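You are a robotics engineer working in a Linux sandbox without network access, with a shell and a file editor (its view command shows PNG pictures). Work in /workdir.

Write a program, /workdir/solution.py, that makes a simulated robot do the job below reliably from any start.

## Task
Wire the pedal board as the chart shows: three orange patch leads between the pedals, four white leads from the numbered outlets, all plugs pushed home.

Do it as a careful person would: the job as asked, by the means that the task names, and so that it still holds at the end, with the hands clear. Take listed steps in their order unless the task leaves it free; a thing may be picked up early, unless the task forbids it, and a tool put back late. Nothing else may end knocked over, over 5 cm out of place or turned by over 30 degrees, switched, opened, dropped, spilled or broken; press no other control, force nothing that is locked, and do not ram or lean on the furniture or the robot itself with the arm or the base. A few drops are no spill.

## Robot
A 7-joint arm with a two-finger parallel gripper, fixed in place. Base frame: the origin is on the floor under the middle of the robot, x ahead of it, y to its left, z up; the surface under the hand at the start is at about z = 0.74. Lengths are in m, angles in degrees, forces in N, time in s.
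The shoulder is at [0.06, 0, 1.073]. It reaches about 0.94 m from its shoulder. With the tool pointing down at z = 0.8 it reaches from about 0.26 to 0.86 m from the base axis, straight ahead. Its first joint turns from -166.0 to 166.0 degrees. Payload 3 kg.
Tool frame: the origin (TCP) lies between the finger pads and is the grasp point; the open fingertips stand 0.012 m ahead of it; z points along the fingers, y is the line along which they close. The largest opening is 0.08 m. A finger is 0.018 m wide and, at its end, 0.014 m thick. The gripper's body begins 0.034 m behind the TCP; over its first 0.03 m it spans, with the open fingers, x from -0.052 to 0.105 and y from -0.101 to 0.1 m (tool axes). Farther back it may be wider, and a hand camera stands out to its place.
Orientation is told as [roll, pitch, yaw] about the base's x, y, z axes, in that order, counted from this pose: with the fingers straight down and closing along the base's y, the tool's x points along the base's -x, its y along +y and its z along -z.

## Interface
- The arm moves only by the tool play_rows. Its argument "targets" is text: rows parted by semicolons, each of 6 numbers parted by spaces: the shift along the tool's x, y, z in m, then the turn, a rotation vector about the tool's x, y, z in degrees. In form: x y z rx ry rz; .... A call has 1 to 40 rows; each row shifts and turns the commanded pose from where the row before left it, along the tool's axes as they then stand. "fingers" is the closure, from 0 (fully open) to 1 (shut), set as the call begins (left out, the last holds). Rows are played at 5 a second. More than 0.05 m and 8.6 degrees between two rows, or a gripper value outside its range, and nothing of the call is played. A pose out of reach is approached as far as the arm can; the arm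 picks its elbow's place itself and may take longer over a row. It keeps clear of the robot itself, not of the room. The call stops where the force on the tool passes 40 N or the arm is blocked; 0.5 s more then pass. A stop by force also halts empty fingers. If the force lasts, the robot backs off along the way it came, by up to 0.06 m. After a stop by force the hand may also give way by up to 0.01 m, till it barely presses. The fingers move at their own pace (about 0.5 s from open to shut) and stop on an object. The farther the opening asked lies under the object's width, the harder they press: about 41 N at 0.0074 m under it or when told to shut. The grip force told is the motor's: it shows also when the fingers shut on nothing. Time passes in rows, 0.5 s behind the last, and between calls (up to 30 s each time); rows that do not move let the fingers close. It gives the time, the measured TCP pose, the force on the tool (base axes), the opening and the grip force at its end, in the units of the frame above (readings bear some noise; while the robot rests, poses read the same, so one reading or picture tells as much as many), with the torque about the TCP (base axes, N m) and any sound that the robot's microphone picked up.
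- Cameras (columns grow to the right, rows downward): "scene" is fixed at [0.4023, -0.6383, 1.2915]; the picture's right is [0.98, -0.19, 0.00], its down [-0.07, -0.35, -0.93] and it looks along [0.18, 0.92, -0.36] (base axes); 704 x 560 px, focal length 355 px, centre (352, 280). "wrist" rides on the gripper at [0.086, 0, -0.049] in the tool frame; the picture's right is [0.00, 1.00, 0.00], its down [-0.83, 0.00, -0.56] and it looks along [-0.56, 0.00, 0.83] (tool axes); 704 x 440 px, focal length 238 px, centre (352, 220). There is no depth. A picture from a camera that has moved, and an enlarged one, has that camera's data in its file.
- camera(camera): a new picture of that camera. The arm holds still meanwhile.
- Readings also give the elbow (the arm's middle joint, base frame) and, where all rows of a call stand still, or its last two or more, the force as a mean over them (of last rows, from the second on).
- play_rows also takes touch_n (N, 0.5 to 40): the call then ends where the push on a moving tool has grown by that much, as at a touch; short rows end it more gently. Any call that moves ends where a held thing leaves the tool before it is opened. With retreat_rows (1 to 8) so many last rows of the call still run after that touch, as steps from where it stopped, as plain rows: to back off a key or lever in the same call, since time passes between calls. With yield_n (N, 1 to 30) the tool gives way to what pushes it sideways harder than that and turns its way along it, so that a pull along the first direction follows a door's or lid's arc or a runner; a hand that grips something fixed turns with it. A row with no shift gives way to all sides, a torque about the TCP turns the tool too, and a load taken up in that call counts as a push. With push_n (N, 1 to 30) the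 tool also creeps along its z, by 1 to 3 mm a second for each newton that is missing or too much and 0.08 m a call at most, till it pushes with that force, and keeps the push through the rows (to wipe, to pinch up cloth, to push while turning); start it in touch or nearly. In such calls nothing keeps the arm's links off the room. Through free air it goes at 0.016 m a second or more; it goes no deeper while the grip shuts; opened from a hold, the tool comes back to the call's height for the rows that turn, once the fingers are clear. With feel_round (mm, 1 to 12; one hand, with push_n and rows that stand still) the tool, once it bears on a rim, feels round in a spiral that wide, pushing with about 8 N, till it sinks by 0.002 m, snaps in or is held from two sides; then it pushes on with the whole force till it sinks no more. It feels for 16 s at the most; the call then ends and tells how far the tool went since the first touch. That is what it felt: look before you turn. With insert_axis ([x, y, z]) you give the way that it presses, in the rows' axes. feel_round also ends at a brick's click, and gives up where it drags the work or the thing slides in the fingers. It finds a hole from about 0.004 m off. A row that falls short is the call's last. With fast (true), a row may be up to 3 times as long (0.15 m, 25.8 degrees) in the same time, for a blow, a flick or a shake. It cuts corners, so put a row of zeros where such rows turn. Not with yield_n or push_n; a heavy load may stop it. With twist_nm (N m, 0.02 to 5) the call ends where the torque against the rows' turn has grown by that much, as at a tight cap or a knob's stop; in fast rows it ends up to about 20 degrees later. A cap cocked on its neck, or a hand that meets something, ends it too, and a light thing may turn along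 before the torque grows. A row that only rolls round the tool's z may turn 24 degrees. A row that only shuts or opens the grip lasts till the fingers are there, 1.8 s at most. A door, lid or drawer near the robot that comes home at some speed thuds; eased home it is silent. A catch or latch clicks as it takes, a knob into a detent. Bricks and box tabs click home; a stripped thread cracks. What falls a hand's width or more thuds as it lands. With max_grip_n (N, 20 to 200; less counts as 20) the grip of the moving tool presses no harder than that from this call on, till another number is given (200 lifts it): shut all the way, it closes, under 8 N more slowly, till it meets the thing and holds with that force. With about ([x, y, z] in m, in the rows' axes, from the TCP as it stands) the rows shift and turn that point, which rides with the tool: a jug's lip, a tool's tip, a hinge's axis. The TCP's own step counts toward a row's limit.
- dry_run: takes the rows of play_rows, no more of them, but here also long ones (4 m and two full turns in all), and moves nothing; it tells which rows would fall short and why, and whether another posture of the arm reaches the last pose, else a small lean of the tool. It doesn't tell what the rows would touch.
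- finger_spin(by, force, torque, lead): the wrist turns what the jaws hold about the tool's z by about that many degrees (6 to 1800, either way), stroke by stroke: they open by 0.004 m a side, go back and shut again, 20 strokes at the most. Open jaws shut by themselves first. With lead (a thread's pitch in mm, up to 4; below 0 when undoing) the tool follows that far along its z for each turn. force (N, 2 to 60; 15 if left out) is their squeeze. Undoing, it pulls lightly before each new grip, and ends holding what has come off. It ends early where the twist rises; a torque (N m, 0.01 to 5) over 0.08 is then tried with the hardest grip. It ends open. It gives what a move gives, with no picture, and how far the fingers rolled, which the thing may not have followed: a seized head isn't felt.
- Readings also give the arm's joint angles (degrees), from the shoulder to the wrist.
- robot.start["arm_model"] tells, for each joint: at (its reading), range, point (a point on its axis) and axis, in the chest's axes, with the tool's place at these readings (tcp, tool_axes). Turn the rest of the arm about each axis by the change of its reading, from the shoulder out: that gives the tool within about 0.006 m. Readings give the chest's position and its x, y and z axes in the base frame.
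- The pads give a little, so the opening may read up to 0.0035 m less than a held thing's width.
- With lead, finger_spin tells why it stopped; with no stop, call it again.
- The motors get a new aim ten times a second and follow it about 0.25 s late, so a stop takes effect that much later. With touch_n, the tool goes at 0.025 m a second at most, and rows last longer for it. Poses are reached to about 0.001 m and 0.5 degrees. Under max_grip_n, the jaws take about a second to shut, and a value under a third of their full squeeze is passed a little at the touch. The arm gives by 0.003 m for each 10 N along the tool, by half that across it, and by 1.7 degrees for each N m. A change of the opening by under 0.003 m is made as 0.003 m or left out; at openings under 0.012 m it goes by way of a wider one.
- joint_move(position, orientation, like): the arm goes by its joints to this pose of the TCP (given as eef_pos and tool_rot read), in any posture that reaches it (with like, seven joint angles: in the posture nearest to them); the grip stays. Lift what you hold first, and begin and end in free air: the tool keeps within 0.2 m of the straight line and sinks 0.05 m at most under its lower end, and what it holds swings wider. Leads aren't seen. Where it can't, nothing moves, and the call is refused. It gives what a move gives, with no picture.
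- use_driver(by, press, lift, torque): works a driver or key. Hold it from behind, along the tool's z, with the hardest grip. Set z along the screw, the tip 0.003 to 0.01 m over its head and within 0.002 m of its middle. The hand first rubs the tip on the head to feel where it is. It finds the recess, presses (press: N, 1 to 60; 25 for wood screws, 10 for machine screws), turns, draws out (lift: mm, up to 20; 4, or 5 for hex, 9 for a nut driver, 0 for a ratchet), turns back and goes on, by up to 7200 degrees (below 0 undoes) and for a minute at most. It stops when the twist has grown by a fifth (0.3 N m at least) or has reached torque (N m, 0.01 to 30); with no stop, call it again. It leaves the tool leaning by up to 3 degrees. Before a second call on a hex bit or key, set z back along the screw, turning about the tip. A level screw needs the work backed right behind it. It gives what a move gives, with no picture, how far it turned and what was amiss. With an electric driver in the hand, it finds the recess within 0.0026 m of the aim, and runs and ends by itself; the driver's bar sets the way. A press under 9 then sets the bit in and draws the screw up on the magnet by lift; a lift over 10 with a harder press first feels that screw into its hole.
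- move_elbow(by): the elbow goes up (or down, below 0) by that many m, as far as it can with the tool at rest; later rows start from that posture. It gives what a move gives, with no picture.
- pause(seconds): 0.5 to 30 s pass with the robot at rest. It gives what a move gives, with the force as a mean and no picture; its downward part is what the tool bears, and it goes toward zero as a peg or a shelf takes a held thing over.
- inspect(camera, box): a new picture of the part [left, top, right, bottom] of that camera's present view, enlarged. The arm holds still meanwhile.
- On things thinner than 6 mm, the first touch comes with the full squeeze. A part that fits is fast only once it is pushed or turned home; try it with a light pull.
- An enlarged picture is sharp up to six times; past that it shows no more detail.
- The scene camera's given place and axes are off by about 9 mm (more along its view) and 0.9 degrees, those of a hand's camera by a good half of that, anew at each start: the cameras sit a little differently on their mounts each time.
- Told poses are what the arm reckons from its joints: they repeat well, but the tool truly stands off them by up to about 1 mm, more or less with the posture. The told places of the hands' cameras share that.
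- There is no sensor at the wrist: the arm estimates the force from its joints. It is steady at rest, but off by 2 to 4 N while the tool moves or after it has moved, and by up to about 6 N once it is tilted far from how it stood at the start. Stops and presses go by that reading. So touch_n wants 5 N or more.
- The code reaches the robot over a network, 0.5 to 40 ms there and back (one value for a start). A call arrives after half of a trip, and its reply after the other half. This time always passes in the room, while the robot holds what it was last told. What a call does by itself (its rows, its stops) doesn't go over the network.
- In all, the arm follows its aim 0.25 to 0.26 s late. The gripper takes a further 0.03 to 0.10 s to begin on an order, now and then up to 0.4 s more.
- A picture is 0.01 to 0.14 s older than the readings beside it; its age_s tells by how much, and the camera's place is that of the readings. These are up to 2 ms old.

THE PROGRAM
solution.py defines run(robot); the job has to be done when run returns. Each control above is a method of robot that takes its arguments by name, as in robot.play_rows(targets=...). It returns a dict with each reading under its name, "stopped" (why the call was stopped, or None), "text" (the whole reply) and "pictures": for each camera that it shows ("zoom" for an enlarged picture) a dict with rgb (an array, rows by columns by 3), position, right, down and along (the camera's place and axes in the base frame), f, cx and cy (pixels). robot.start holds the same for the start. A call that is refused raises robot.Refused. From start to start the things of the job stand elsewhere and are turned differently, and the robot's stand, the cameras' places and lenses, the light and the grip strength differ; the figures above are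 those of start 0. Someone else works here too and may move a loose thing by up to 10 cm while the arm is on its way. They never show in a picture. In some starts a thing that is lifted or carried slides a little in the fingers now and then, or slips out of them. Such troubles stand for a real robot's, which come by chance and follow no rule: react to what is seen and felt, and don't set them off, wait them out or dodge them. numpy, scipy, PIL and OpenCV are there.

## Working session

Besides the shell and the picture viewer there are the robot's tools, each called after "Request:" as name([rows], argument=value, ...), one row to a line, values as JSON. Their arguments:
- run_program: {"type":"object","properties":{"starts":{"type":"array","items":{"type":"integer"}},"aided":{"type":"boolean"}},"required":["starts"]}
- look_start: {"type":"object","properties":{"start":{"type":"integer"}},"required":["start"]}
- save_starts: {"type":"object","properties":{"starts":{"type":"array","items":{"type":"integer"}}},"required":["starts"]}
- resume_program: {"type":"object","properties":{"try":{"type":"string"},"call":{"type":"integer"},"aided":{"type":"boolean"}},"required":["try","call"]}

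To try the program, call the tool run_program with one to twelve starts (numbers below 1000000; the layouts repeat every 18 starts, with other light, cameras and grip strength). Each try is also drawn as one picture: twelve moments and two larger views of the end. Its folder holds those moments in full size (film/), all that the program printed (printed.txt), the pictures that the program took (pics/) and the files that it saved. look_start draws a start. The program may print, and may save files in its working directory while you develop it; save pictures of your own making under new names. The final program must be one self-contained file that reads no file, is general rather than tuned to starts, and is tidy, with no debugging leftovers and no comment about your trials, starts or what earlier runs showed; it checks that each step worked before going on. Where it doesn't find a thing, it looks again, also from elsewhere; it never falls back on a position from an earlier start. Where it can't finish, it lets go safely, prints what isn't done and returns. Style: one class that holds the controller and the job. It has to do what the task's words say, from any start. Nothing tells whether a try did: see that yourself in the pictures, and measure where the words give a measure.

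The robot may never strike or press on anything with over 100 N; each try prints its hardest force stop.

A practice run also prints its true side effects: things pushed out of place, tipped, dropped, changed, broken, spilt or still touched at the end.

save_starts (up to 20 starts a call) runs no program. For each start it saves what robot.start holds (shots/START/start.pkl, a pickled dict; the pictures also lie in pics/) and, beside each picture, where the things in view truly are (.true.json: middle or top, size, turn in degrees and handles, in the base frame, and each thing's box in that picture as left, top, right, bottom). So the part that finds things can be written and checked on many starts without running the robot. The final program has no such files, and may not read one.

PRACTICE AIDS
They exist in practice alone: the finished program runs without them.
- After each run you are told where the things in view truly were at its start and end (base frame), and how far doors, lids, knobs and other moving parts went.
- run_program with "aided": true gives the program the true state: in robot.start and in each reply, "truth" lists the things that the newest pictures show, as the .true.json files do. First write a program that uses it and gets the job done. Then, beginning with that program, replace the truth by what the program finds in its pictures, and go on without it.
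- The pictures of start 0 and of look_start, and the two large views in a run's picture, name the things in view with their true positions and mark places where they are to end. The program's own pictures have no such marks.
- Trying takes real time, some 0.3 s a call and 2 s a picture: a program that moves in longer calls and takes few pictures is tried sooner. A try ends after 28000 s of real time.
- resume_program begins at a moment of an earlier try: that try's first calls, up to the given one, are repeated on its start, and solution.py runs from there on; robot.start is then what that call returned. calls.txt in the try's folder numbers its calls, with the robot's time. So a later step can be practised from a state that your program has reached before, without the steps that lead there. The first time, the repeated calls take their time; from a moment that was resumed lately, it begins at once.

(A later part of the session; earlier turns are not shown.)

```bash
cd /workdir; ls -R runs/003_start0; cat runs/003_start0/calls.txt | cut -c1-300; cut -c1-400 runs/003_start0/printed.txt
```

```text
runs/003_start0:
calls.txt
film
film.png
out.pkl
pics
printed.txt
solution.py

runs/003_start0/film:
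00_0s.png
01_0s.png
02_5s.png
03_5s.png
04_5s.png
05_5s.png
06_7s.png
07_7s.png
08_7s.png
09_7s.png
10_7s.png
11_7s.png

runs/003_start0/pics:
000_scene.json
000_scene.png
000_wrist.json
000_wrist.png
002_wrist.json
002_wrist.png
003_zoom.json
003_zoom.png
005_wrist.json
005_wrist.png
006_zoom.json
006_zoom.png
009_wrist.json
009_wrist.png
010_zoom.json
010_zoom.png
011_zoom.json
011_zoom.png
012_zoom.json
012_zoom.png
014_wrist.json
014_wrist.png
015_zoom.json
015_zoom.png
016_scene.json
016_scene.png
017_zoom.json
017_zoom.png
1 2.0 s play_rows
2 2.0 s camera
3 2.1 s inspect
4 3.7 s play_rows
5 3.7 s camera
6 3.8 s inspect
7 5.0 s play_rows
8 5.1 s camera
9 5.1 s inspect
10 5.2 s inspect
11 5.2 s inspect
12 6.4 s play_rows
13 6.4 s camera
14 6.5 s inspect
15 6.5 s camera
16 6.6 s inspect
[{'name': 'power lead', 'centre': [0.075, 0.468, 0.742], 'corners': [[0.01, 0.421, 0.74], [0.033, 0.403, 0.741], [0.154, 0.517, 0.745], [0.125, 0.547, 0.745]], 'top_z': 0.745}, {'name': 'power plug', 'centre': [0.14, 0.562, 0.745], 'size': [0.011, 0.011, 0.045], 'yaw': 135.0, 'tilt': 90, 'foot_top_z': [0.74, 0.751]}, {'name': 'power plug', 'centre': [0.169, 0.532, 0.745], 'size': [0.011, 0.011, 0.
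time: 2.0
eef_pos: [0.3154, 0.4348, 1.0198]
tool_rot: [0.0, 0.1, 45.1]
contact_force: [-2.4, 1.2, 2.8]
moment: [-0.24, -0.19, -0.03]
finger_gap: 0.0799
grip_force: 0.0
joint angles: [70.7, -3.9, -11.0, 131.1, -0.9, 52.8, 15.2]
elbow: [0.094, 0.051, 1.3939]
joints allow a turn about the tool's z of: [100.0, -220.0]
chest position: [0.0, -0.0001, 1.0729]
chest axes: [[1.0, -0.0001, 0.0], [0.0001, 1.0, 0.0001], [0.0, -0.0001, 1.0]] ['stopped', 'text', 'time', 'eef_pos', 'tool_rot', 'contact_force', 'moment', 'finger_gap', 'grip_force', 'joint angles', 'elbow', "joints allow a turn about the tool's z of", 'chest position', 'chest axes', 'truth', 'pictures'] []
[{'name': 'power lead', 'centre': [0.075, 0.468, 0.742], 'corners': [[0.01, 0.421, 0.74], [0.033, 0.403, 0.741], [0.154, 0.517, 0.745], [0.125, 0.547, 0.745]], 'top_z': 0.745}, {'name': 'power plug', 'centre': [0.14, 0.562, 0.745], 'size': [0.011, 0.011, 0.045], 'yaw': 135.0, 'tilt': 90, 'foot_top_z': [0.74, 0.751]}, {'name': 'power plug', 'centre': [0.169, 0.532, 0.745], 'size': [0.011, 0.011, 0.
2.00 times; it has an f, cx and cy of its own
{'position': array([0.2552, 0.3736, 1.0682]), 'right': array([-0.7086,  0.7056, -0.0012]), 'down': array([0.5848, 0.5883, 0.5584]), 'along': array([ 0.3947,  0.3951, -0.8296]), 'f': 476.3, 'cx': 352.0, 'cy': 220.0, 'age_s': 0.021, 'rgb': (440, 704, 3)}
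time: 3.7
eef_pos: [0.3294, 0.4499, 0.9009]
tool_rot: [-0.1, -30.2, 45.0]
contact_force: [0.3, -0.3, 2.7]
moment: [0.11, 0.04, -0.1]
finger_gap: 0.0799
grip_force: 0.1
joint angles: [93.9, 13.6, -43.4, 142.1, -66.3, -5.2, 76.3]
elbow: [0.108, 0.136, 1.3661]
joints allow a turn about the tool's z of: [160.0, -290.0]
chest position: [0.0, -0.0, 1.0729]
chest axes: [[1.0, 0.0, 0.0], [0.0, 1.0, 0.0], [0.0, 0.0, 1.0]] ['stopped', 'text', 'time', 'eef_pos', 'tool_rot', 'contact_force', 'moment', 'finger_gap', 'grip_force', 'joint angles', 'elbow', "joints allow a turn about the tool's z of", 'chest position', 'chest axes', 'truth', 'pictures'] []
[{'name': 'power lead', 'centre': [0.075, 0.468, 0.742], 'corners': [[0.01, 0.421, 0.74], [0.033, 0.403, 0.741], [0.154, 0.517, 0.745], [0.125, 0.547, 0.745]], 'top_z': 0.745}, {'name': 'power plug', 'centre': [0.14, 0.562, 0.745], 'size': [0.011, 0.011, 0.045], 'yaw': 135.0, 'tilt': 90, 'foot_top_z': [0.74, 0.751]}, {'name': 'power plug', 'centre': [0.169, 0.532, 0.745], 'size': [0.011, 0.011, 0.
2.00 times; it has an f, cx and cy of its own
{'position': array([0.2601, 0.3792, 0.8994]), 'right': array([-0.7072,  0.707 , -0.0011]), 'down': array([0.3055, 0.307 , 0.9014]), 'along': array([ 0.6377,  0.6371, -0.433 ]), 'f': 476.3, 'cx': 352.0, 'cy': 220.0, 'age_s': 0.038, 'rgb': (440, 704, 3)}
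time: 5.0
eef_pos: [0.3436, 0.4635, 0.8101]
tool_rot: [0.1, -20.0, 44.9]
contact_force: [-0.1, 1.1, 1.5]
moment: [-0.07, -0.08, -0.03]
finger_gap: 0.0799
grip_force: 0.1
joint angles: [61.4, 25.7, -8.8, 135.5, -45.5, -1.1, 54.8]
elbow: [0.1722, 0.179, 1.3222]
joints allow a turn about the tool's z of: [160.0, -280.0]
chest position: [-0.0001, 0.0002, 1.0729]
chest axes: [[1.0, 0.0, 0.0001], [0.0, 1.0, -0.0001], [-0.0001, 0.0001, 1.0]] ['stopped', 'text', 'time', 'eef_pos', 'tool_rot', 'contact_force', 'moment', 'finger_gap', 'grip_force', 'joint angles', 'elbow', "joints allow a turn about the tool's z of", 'chest position', 'chest axes', 'truth', 'pictures'] []
[{'name': 'power lead', 'centre': [0.075, 0.468, 0.742], 'corners': [[0.01, 0.421, 0.74], [0.033, 0.403, 0.741], [0.154, 0.517, 0.745], [0.125, 0.547, 0.745]], 'top_z': 0.745}, {'name': 'power plug', 'centre': [0.14, 0.562, 0.745], 'size': [0.011, 0.011, 0.045], 'yaw': 135.0, 'tilt': 90, 'foot_top_z': [0.74, 0.751]}, {'name': 'power plug', 'centre': [0.169, 0.532, 0.745], 'size': [0.011, 0.011, 0.
2.00 times; it has an f, cx and cy of its own
{'position': array([0.2739, 0.3943, 0.8263]), 'right': array([-0.7084,  0.7058,  0.0027]), 'down': array([0.4138, 0.4121, 0.8117]), 'along': array([ 0.5719,  0.5761, -0.584 ]), 'f': 476.3, 'cx': 352.0, 'cy': 220.0, 'age_s': 0.029, 'rgb': (440, 704, 3)}
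2.00 times; it has an f, cx and cy of its own
{'position': array([0.2745, 0.394 , 0.8263]), 'right': array([-0.7075,  0.7068,  0.0022]), 'down': array([0.4139, 0.4117, 0.8119]), 'along': array([ 0.5729,  0.5753, -0.5838]), 'f': 476.3, 'cx': 704.0, 'cy': 220.0, 'age_s': 0.046, 'rgb': (440, 704, 3)}
2.00 times; it has an f, cx and cy of its own
{'position': array([0.2748, 0.3937, 0.8261]), 'right': array([-0.707 ,  0.7072,  0.0023]), 'down': array([0.4142, 0.4113, 0.8119]), 'along': array([ 0.5732,  0.575 , -0.5838]), 'f': 476.3, 'cx': 0.0, 'cy': 220.0, 'age_s': 0.039, 'rgb': (440, 704, 3)}
time: 6.4
eef_pos: [0.343, 0.4637, 0.8104]
tool_rot: [0.2, -20.1, 45.0]
contact_force: [-0.3, 0.3, 1.0]
mean force: [-0.38, 0.33, 1.0]
moment: [0.01, -0.18, -0.05]
finger_gap: 0.0119
grip_force: 0.1
joint angles: [61.6, 25.7, -9.0, 135.6, -45.7, -1.3, 55.0]
elbow: [0.171, 0.179, 1.3219]
joints allow a turn about the tool's z of: [160.0, -280.0]
chest position: [0.0, -0.0, 1.0729]
chest axes: [[1.0, 0.0, 0.0], [0.0, 1.0, 0.0], [0.0, 0.0, 1.0]] ['stopped', 'text', 'time', 'eef_pos', 'tool_rot', 'contact_force', 'mean force', 'moment', 'finger_gap', 'grip_force', 'joint angles', 'elbow', "joints allow a turn about the tool's z of", 'chest position', 'chest axes', 'truth', 'pictures'] []
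[{'name': 'power lead', 'centre': [0.075, 0.468, 0.742], 'corners': [[0.01, 0.421, 0.74], [0.033, 0.403, 0.741], [0.154, 0.517, 0.745], [0.125, 0.547, 0.745]], 'top_z': 0.745}, {'name': 'power plug', 'centre': [0.14, 0.562, 0.745], 'size': [0.011, 0.011, 0.045], 'yaw': 135.0, 'tilt': 90, 'foot_top_z': [0.74, 0.751]}, {'name': 'power plug', 'centre': [0.169, 0.532, 0.745], 'size': [0.011, 0.011, 0.
4.00 times; it has an f, cx and cy of its own
{'position': array([0.2745, 0.3937, 0.8261]), 'right': array([-0.7076,  0.7067,  0.0027]), 'down': array([0.4141, 0.4114, 0.8119]), 'along': array([ 0.5727,  0.5756, -0.5837]), 'f': 952.6, 'cx': 352.0, 'cy': -160.0, 'age_s': 0.051, 'rgb': (440, 704, 3)}
```

View /workdir/runs/003_start0/film.png

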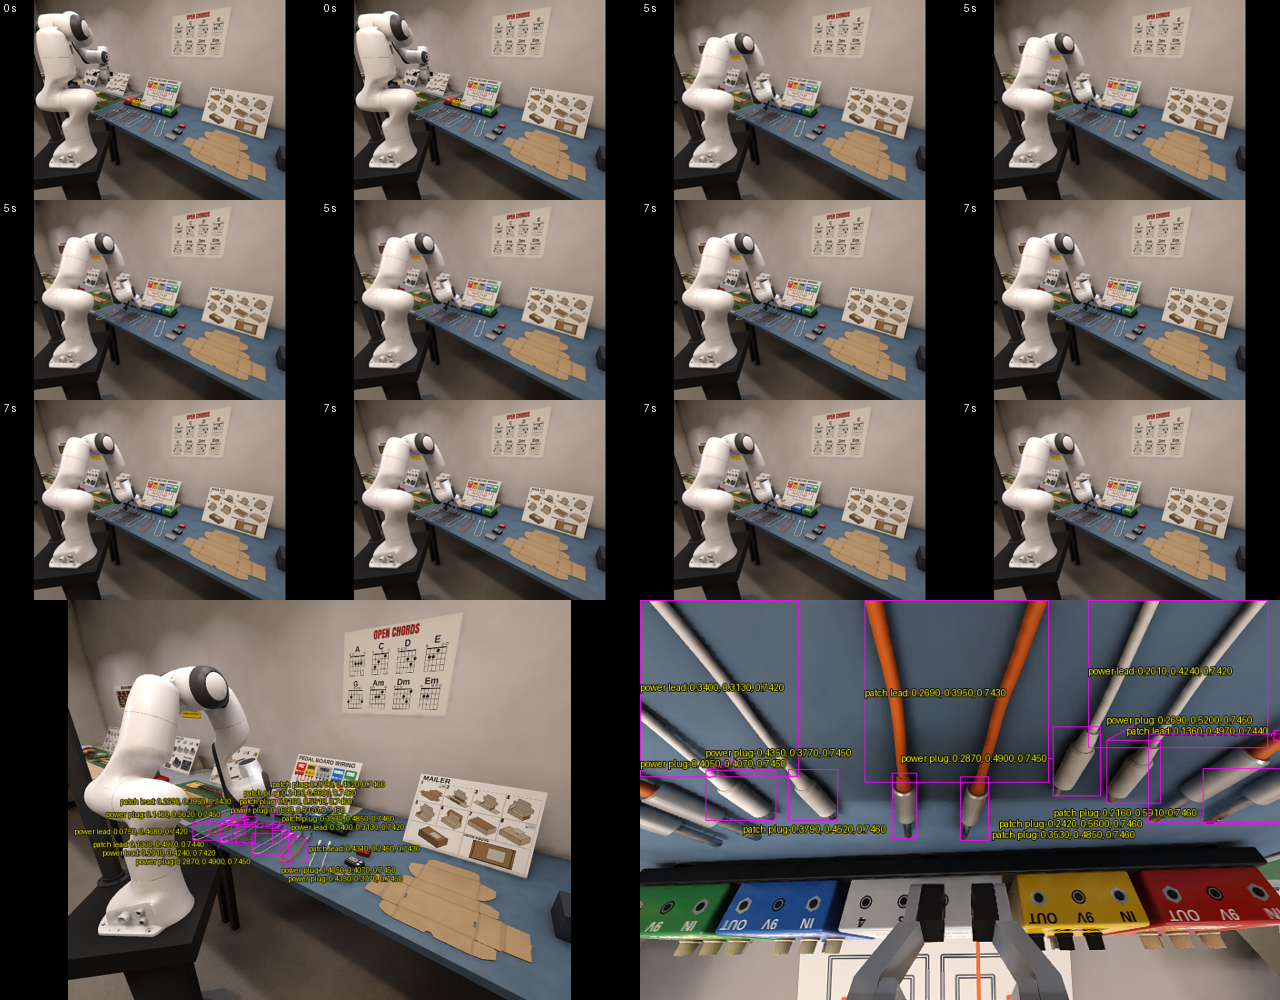

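```bash
cd /workdir; cat > mont.py <<'E'
import sys,numpy as np,cv2
from PIL import Image
def mont(files,out,cols=2,rot=False,scale=1):
    ims=[]
    for f in files:
        im=np.array(Image.open(f).convert('RGB')) if isinstance(f,str) else f
        if rot: im=im[::-1,::-1]
        if scale!=1: im=cv2.resize(im,None,fx=scale,fy=scale,interpolation=cv2.INTER_AREA)
        im=np.ascontiguousarray(im)
        if isinstance(f,str): cv2.putText(im,f.split('/')[-1][:-4],(5,18),0,0.55,(255,0,255),2)
        ims.append(im)
    H=max(i.shape[0] for i in ims);W=max(i.shape[1] for i in ims)
    rows=(len(ims)+cols-1)//cols
    M=np.zeros((H*rows,W*cols,3),np.uint8)
    for k,i in enumerate(ims):
        M[(k//cols)*H:(k//cols)*H+i.shape[0],(k%cols)*W:(k%cols)*W+i.shape[1]]=i
    Image.fromarray(M).save(out)
if __name__=='__main__':
    a=sys.argv[1:]
    cols=2;rot=False;scale=1
    while a[0].startswith('-'):
        if a[0]=='-r': rot=True;a=a[1:]
        elif a[0]=='-c': cols=int(a[1]);a=a[2:]
        elif a[0]=='-s': scale=float(a[1]);a=a[2:]
    mont(a[1:],a[0],cols,rot,scale)
E
p=runs/003_start0/pics; python3 mont.py -r tmp/a.png $p/002_wrist.png $p/003_zoom.png $p/005_wrist.png $p/006_zoom.png $p/010_zoom.png $p/011_zoom.png $p/012_zoom.png $p/015_zoom.png
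```

```text
(no output)
```

View /workdir/tmp/a.png

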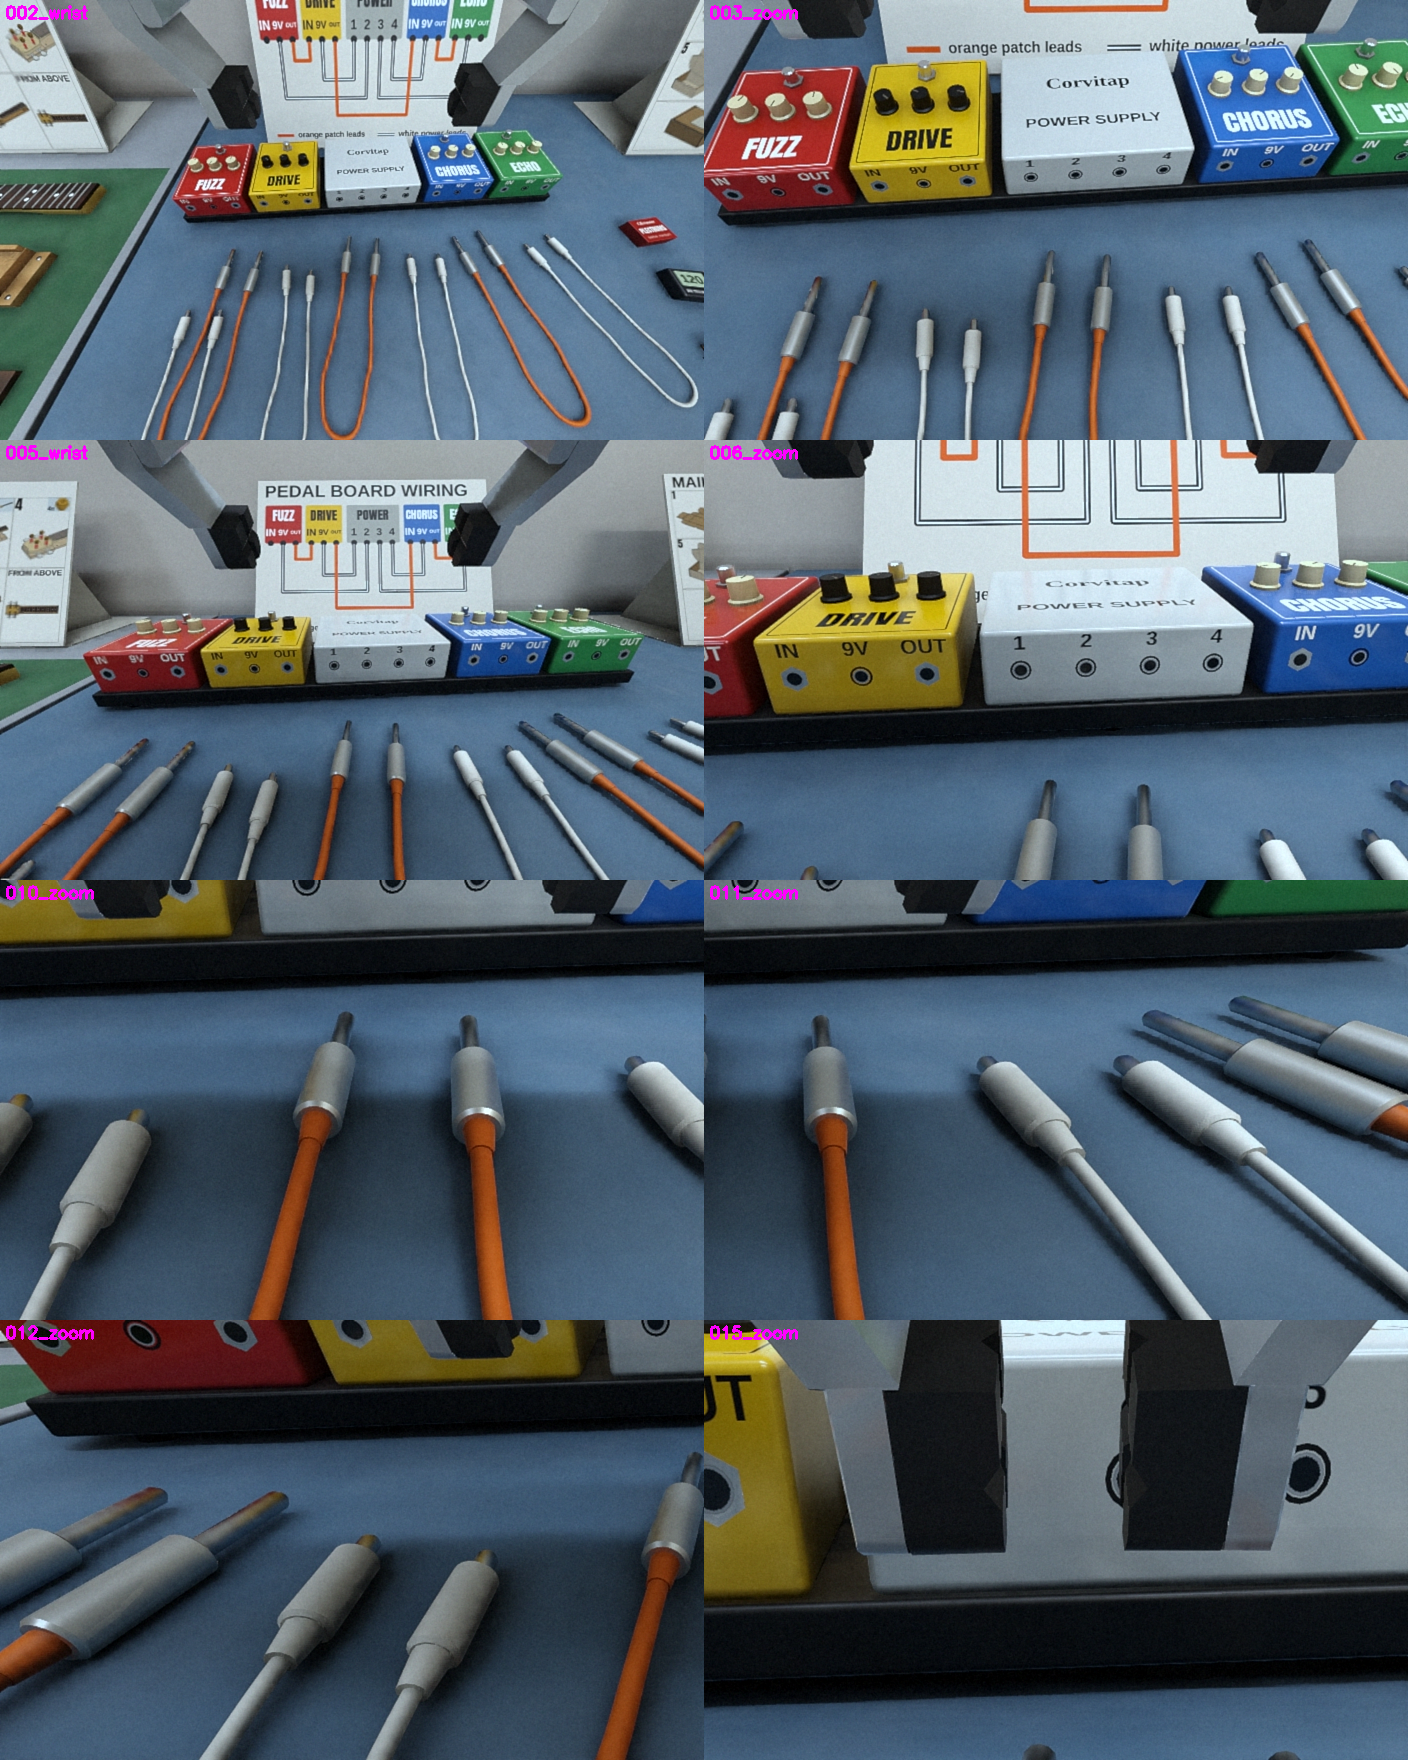

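```bash
cd /workdir; cat > dev.py <<'E'
import numpy as np, pickle, time
from scipy.spatial.transform import Rotation as Rot
R0=np.diag([-1.,1,-1])
def pose(r):
    return np.array(r['eef_pos']), Rot.from_euler('xyz',r['tool_rot'],degrees=True).as_matrix()@R0
def ori(yaw,pitch=0,roll=0):
    return Rot.from_euler('xyz',[roll,pitch,yaw],degrees=True).as_matrix()@R0
class A:
    def __init__(s,robot):
        s.r=robot; s.p,s.R=pose(robot.start); s.out=[]; s.last=robot.start
    def go(s,p,R,step=0.04,still=2,tag='',**k):
        p=np.array(p,float)
        rv=Rot.from_matrix(s.R.T@R).as_rotvec()
        n=int(max(np.linalg.norm(p-s.p)/step,np.degrees(np.linalg.norm(rv))/8))+1
        rows=[];Rc=s.R
        for i in range(n):
            d=Rc.T@(p-s.p)/n
            rows.append(' '.join('%.6f'%v for v in list(d)+list(np.degrees(rv/n))))
            Rc=Rc@Rot.from_rotvec(rv/n).as_matrix()
        rows+=['0 0 0 0 0 0']*still
        t=time.time()
        r=s.r.play_rows(targets='; '.join(rows),**k)
        s.p,s.R=pose(r); s.last=r
        extra=[l for l in r['text'].split('\n') if not l.split(':')[0] in ('time','eef_pos','tool_rot','contact_force','moment','finger_gap','grip_force','joint angles','elbow','chest position','chest axes','mean force',"joints allow a turn about the tool's z of")]
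        print(tag,'t',r['time'],'err',np.round((s.p-p)*1e3,1),np.round(np.degrees(Rot.from_matrix(s.R@R.T).as_rotvec()),1),'F',r['contact_force'],'gap',r['finger_gap'],r['grip_force'],r['stopped'],extra,'real %.1f'%(time.time()-t))
        return r
    def shot(s,box=None,cam='wrist',tag=''):
        t=time.time()
        if box is None: r=s.r.camera(camera=cam); pic=r['pictures'][cam]
        else: r=s.r.inspect(camera=cam,box=box); pic=r['pictures']['zoom']
        s.out.append(dict(pic=pic,tag=tag,last={k:v for k,v in s.last.items() if k!='pictures'},truth=r.get('truth'),real=time.time()-t))
        return pic
    def save(s): pickle.dump(s.out,open('out.pkl','wb'))
E
cat > solution.py <<'E'
import sys; sys.path.insert(0,'/workdir')
from dev import *
def run(robot):
    a=A(robot)
    yaw=48.; u=np.array([np.cos(np.radians(yaw)),np.sin(np.radians(yaw)),0]); v=np.array([-u[1],u[0],0])
    c=np.array([0.40,0.52,0.74]); Z=np.array([0,0,1.])
    a.go(c-0.12*u+0.28*Z,ori(yaw)); a.shot(); a.shot([176,110,528,330])
    for dv,du,dz,y,p,r in [(0,-.10,.16,0,-15,0),(0,-.08,.10,0,0,0),(.15,-.08,.10,0,0,0),(.15,-.08,.11,-30,-10,0),(.1,-.08,.12,30,-10,15),(-.1,-.08,.12,-30,-10,-15),(-.15,-.08,.11,30,-10,0),(-.15,-.08,.10,0,0,0),(0,-.06,.2,0,20,0)]:
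        a.go(c+du*u+dv*v+dz*Z,ori(yaw+y,p,r)); a.shot(); a.shot([176,130,528,350])
    a.go(c-0.15*u+0.25*Z,ori(yaw,-20)); a.shot([235,250,469,396]);
    a.go(c-0.20*u+0.10*Z,ori(yaw,20)); a.shot([176,220,528,440])
    for f in (0.5,0.84,1):
        a.go(a.p,a.R,fingers=f,still=4); a.shot([235,270,469,416])
    a.save()
E
```

```text
(no output)
```

Request:
run_program(starts=[0])

```text
start 0: the program ran to its end; ended at 31 s after 40 calls; force stops 0; side effects: none; picture: runs/004_start0/film.png
truly, at the start (base frame, m): power lead middle [0.075, 0.468, 0.742]; power plug middle [0.14, 0.562, 0.745], turned 135.0 degrees; power plug middle [0.169, 0.532, 0.745], turned 135.0 degrees; patch lead middle [0.136, 0.497, 0.744]; patch plug middle [0.216, 0.591, 0.746], turned 131.0 degrees; patch plug middle [0.242, 0.56, 0.746], turned 129.0 degrees; power lead middle [0.201, 0.424, 0.742]; power plug middle [0.269, 0.52, 0.745], turned 142.0 degrees; power plug middle [0.287, 0.49, 0.745], turned 136.0 degrees; patch lead middle [0.269, 0.395, 0.743]; patch plug middle [0.353, 0.485, 0.746], turned 128.0 degrees; patch plug middle [0.379, 0.452, 0.746], turned 126.0 degrees; power lead middle [0.34, 0.313, 0.742]; power plug middle [0.405, 0.407, 0.745], turned 134.0 degrees; power plug middle [0.435, 0.377, 0.745], turned 134.0 degrees; patch lead middle [0.431, 0.245, 0.743]
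truly, at the end (base frame, m): power lead middle [0.075, 0.468, 0.742]; power plug middle [0.14, 0.562, 0.745], turned 135.0 degrees; power plug middle [0.169, 0.532, 0.745], turned 135.0 degrees; patch lead middle [0.136, 0.497, 0.744]; patch plug middle [0.216, 0.591, 0.746], turned 131.0 degrees; patch plug middle [0.242, 0.56, 0.746], turned 129.0 degrees; power lead middle [0.201, 0.424, 0.742]; power plug middle [0.269, 0.52, 0.745], turned 142.0 degrees; power plug middle [0.287, 0.49, 0.745], turned 136.0 degrees; patch lead middle [0.269, 0.395, 0.743]; patch plug middle [0.353, 0.485, 0.746], turned 128.0 degrees; patch plug middle [0.379, 0.452, 0.746], turned 126.0 degrees; power lead middle [0.34, 0.313, 0.742]; power plug middle [0.405, 0.407, 0.745], turned 134.0 degrees; power plug middle [0.435, 0.377, 0.745], turned 134.0 degrees; patch lead middle [0.431, 0.245, 0.743]
 t 2.4 err [-0.2  0.4 -0.6] [-0.   0.1 -0. ] F [-1.3, 1.6, 3.2] gap 0.0799 0.1 None [] real 4.4
 t 4.2 err [ 0.3 -0.1  0.7] [ 0.1 -0.1 -0.1] F [-0.4, -1.0, 1.3] gap 0.0799 0.1 None [] real 2.5
 t 5.6 err [ 0.3 -0.1  0. ] [0.1 0.2 0.2] F [-0.3, -0.3, 1.5] gap 0.0799 0.1 None [] real 1.8
 t 7.5 err [-0.5  0.6 -0.6] [-0.1 -0.3 -0. ] F [0.2, 1.1, 1.2] gap 0.0799 0.1 None [] real 2.7
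 t 9.3 err [ 0.3 -0.2  0.3] [ 0.2 -0.1 -0.1] F [0.4, 1.4, 2.1] gap 0.0799 0.1 None [] real 2.3
 t 12.2 err [ 0.1  0.  -0.8] [-0.3  0.1  0.2] F [-0.8, 0.8, 2.8] gap 0.0799 0.1 None [] real 4.1
 t 15.0 err [-0.8 -0.4  0.5] [ 0.1 -0.1 -0.2] F [-1.0, 0.8, 0.9] gap 0.0799 0.0 None [] real 3.9
 t 17.8 err [-0.   0.4 -0.7] [0.1 0.2 0.1] F [-2.2, 1.5, 1.1] gap 0.0799 0.1 None [] real 3.8
 t 19.7 err [ 0.3  0.  -0.2] [-0.4 -0.2 -0.1] F [0.9, -0.2, 3.0] gap 0.0799 0.1 None [] real 2.6
 t 21.7 err [-0.2 -0.5  1. ] [ 0.3  0.1 -0.1] F [1.1, -0.3, 2.4] gap 0.0799 0.1 None [] real 2.9
 t 23.8 err [ 0.1  0.3 -0.3] [-0.1  0.1  0.2] F [-1.6, 1.1, 1.6] gap 0.0799 0.0 None [] real 2.8
 t 25.8 err [ 0.2 -0.1  0.8] [ 0.1  0.  -0. ] F [-0.4, -0.4, 2.2] gap 0.0799 0.1 None [] real 3.4
 t 27.5 err [0. 0. 0.] [0. 0. 0.] F [-0.4, -0.4, 2.2] gap 0.0401 0.1 None [] real 2.8
 t 29.3 err [0. 0. 0.] [0. 0. 0.] F [-0.5, -0.4, 2.2] gap 0.0129 0.1 None [] real 2.8
 t 31.1 err [0. 0. 0.] [0. 0. 0.] F [-0.4, -0.4, 2.1] gap 0.0 31.3 None [] real 3.5
```

```bash
cd /workdir; p=runs/004_start0/pics; ls $p/*.png | xargs -n1 basename | tr '\n' ' '; python3 mont.py -r tmp/a.png $p/008_wrist.png $p/009_zoom.png $p/012_zoom.png $p/018_zoom.png $p/032_zoom.png $p/036_zoom.png $p/038_zoom.png $p/040_zoom.png; python3 -c "
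import pickle
print([round(o['real'],1) for o in pickle.load(open('runs/004_start0/out.pkl','rb'))])"
```

```text
000_scene.png 000_wrist.png 002_wrist.png 003_zoom.png 005_wrist.png 006_zoom.png 009_wrist.png 010_zoom.png 012_wrist.png 013_zoom.png 015_wrist.png 016_zoom.png 019_wrist.png 020_zoom.png 022_wrist.png 023_zoom.png 026_wrist.png 027_zoom.png 029_wrist.png 030_zoom.png 032_wrist.png 033_zoom.png 036_zoom.png 038_zoom.png 040_zoom.png 043_zoom.png 045_zoom.png [1.7, 1.3, 1.4, 1.2, 1.5, 1.0, 1.3, 1.0, 1.5, 1.1, 3.1, 2.5, 2.9, 2.6, 3.1, 2.8, 2.4, 1.9, 3.6, 2.2, 2.5, 2.0, 2.3, 2.8, 2.1]Traceback (most recent call last):
  File "/workdir/mont.py", line 25, in <module>
    mont(a[1:],a[0],cols,rot,scale)
    ~~~~^^^^^^^^^^^^^^^^^^^^^^^^^^^
  File "/workdir/mont.py", line 6, in mont
    im=np.array(Image.open(f).convert('RGB')) if isinstance(f,str) else f
                ~~~~~~~~~~^^^
    fp = builtins.open(filename, "rb")
FileNotFoundError: [Errno 2] No such file or directory: 'runs/004_start0/pics/008_wrist.png'
```

View /workdir/tmp/a.png

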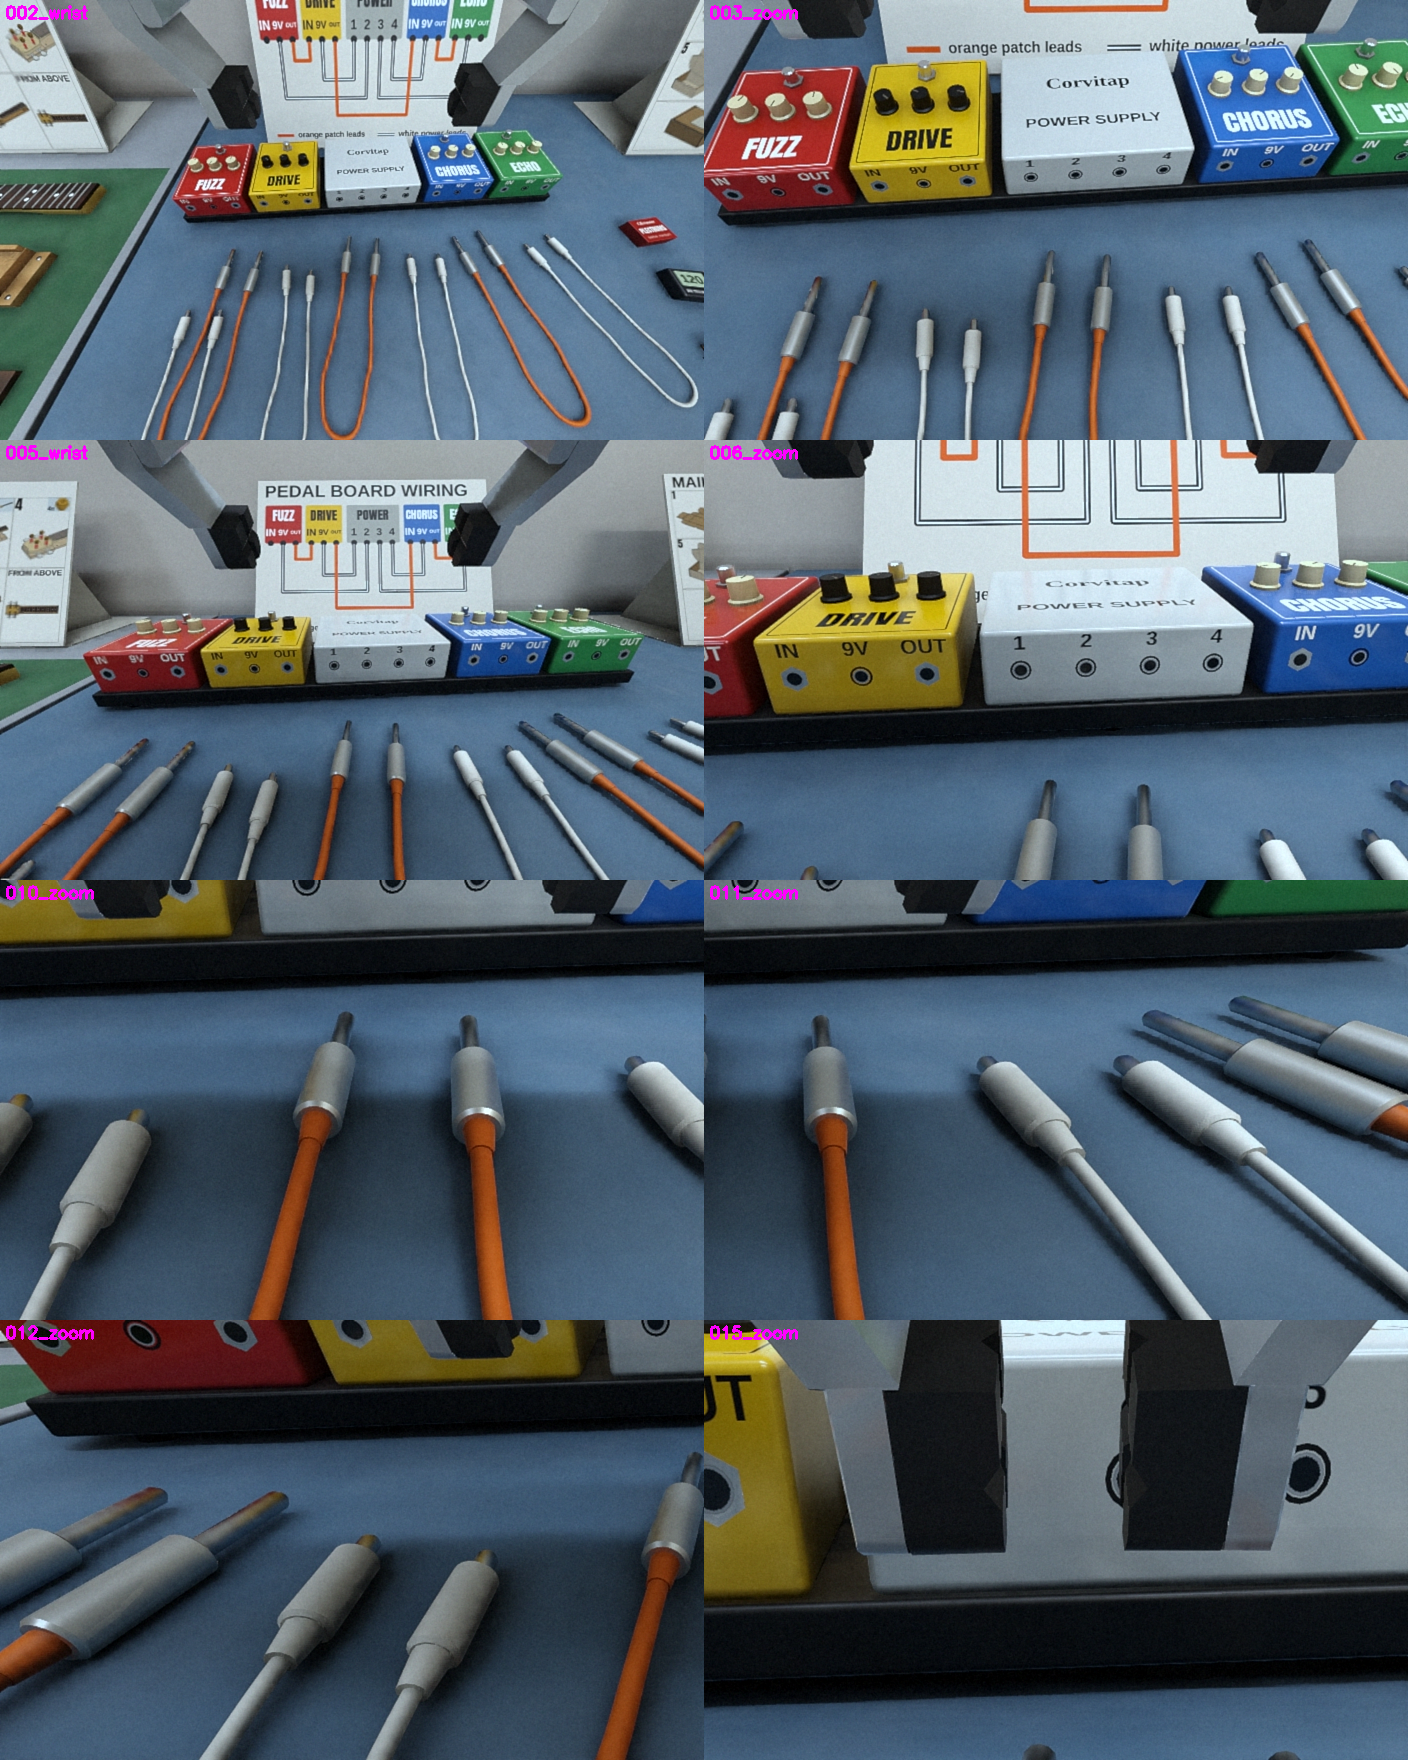

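```bash
cd /workdir; p=runs/004_start0/pics; python3 mont.py -r tmp/b.png $p/009_wrist.png $p/010_zoom.png $p/020_zoom.png $p/036_zoom.png $p/038_zoom.png $p/040_zoom.png $p/043_zoom.png $p/045_zoom.png
```

```text
(no output)
```

View /workdir/tmp/b.png

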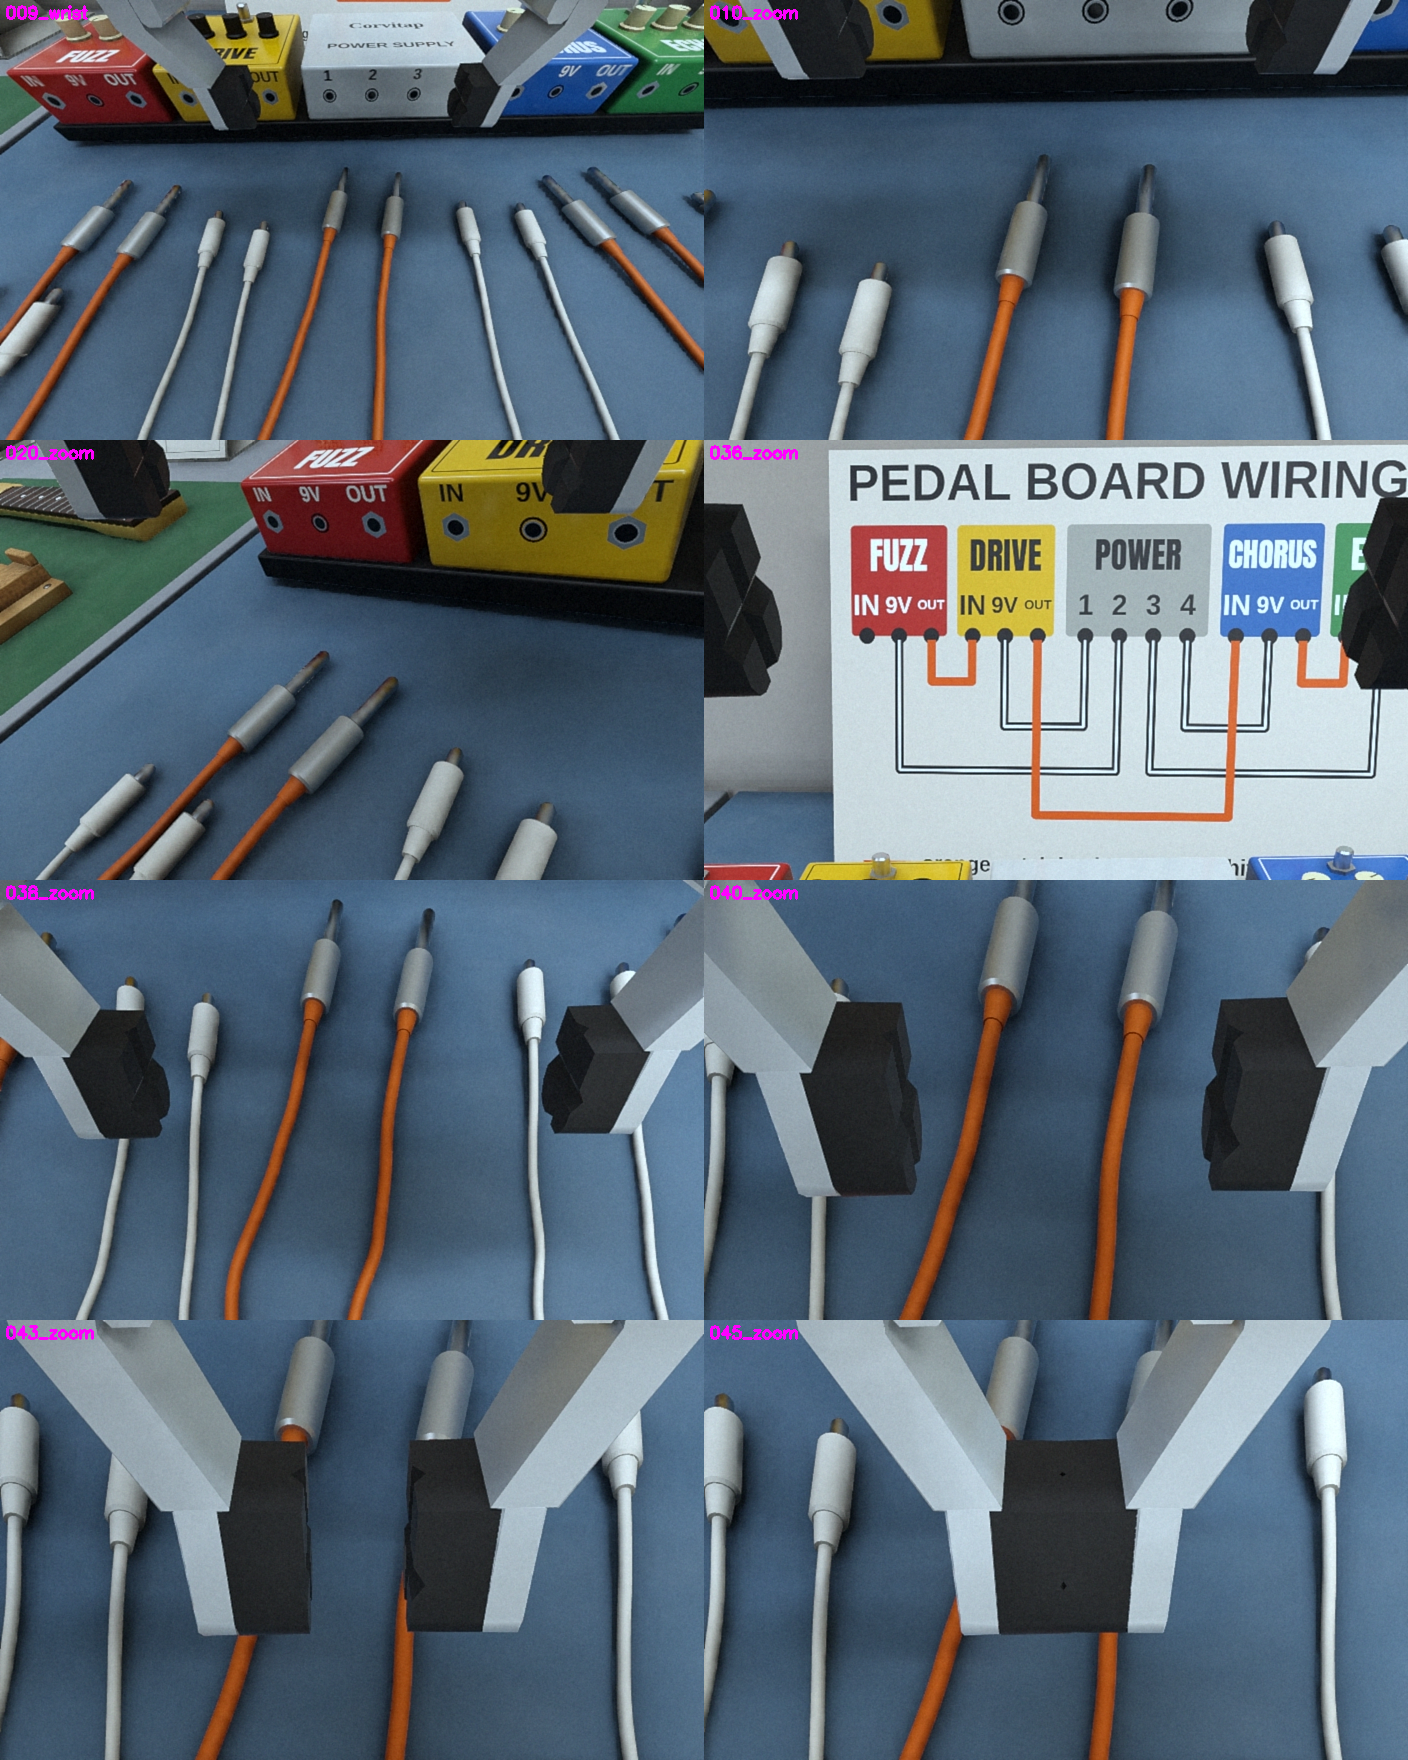

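```bash
cd /workdir; cat > geo.py <<'E'
import numpy as np,cv2,pickle
from scipy.spatial.transform import Rotation as Rot
from PIL import Image
class Cam:
    def __init__(s,pic,he=np.zeros(6)):
        R=np.array([pic['right'],pic['down'],pic['along']]).T
        U,_,V=np.linalg.svd(R); R=U@V
        s.p=np.array(pic['position'])+R@he[:3]; s.R=R@Rot.from_rotvec(he[3:6]).as_matrix()
        s.f=pic['f']; s.c=np.array([pic['cx'],pic['cy']])-0.5; s.im=pic['rgb']
    def proj(s,P):
        q=(np.asarray(P)-s.p)@s.R
        return q[...,:2]/q[...,2:]*s.f+s.c
    def ray(s,uv):
        uv=np.asarray(uv,float)
        d=np.concatenate([(uv-s.c)/s.f,np.ones(uv.shape[:-1]+(1,))],-1)@s.R.T
        return d
    def hit(s,uv,o,n):
        d=s.ray(uv); t=((o-s.p)@n)/(d@n); return s.p+d*t[...,None]
    def rect(s,o,a,b,ra,rb,res):
        A=np.arange(ra[0],ra[1],res);B=np.arange(rb[0],rb[1],res)
        P=o+A[None,:,None]*a+B[:,None,None]*b
        uv=s.proj(P).astype(np.float32)
        return cv2.remap(s.im,uv[...,0],uv[...,1],cv2.INTER_CUBIC)
E
cat > tmp/ba.py <<'E'
import sys; sys.path.insert(0,'/workdir')
from geo import *
from mont import mont
from scipy.optimize import least_squares
O=pickle.load(open('runs/004_start0/out.pkl','rb'))
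O3=pickle.load(open('runs/003_start0/out.pkl','rb'))
def tri(obs):
    A=np.zeros((3,3));b=np.zeros(3)
    for c,uv in obs:
        d=c.ray(uv);d/=np.linalg.norm(d);M=np.eye(3)-np.outer(d,d);A+=M;b+=M@c.p
    return np.linalg.solve(A,b)
r=lambda x,y:(703-x,439-y)
c1=Cam(O[4]['pic']); c2=Cam(O3[0]['pictures']['wrist']); c3=Cam(O3[2]['pictures']['wrist'])
a=tri([(c1,r(54,100)),(c2,r(190,207)),(c3,r(108,674-440))]);b=tri([(c1,r(688,89)),(c2,r(528,187)),(c3,r(596,655-440))]); print(a,b,np.linalg.norm(a-b))
t=(b-a);t[2]=0;t/=np.linalg.norm(t);print(np.degrees(np.arctan2(t[1],t[0])))
ims=[]
for o in O[:20:2]:
    ims.append(Cam(o['pic']).rect(a,t,np.array([0,0,-1.]),(-.03,.53),(-.03,.03),0.0004))
mont(ims,'tmp/b.png',1)
pickle.dump((a,t),open('tmp/at.pkl','wb'))
E
python3 tmp/ba.py
```

```text
[0.23578755 0.69477038 0.78468452] [0.63253741 0.35726815 0.78536185] 0.5208825804543098
-40.386733777388045
```

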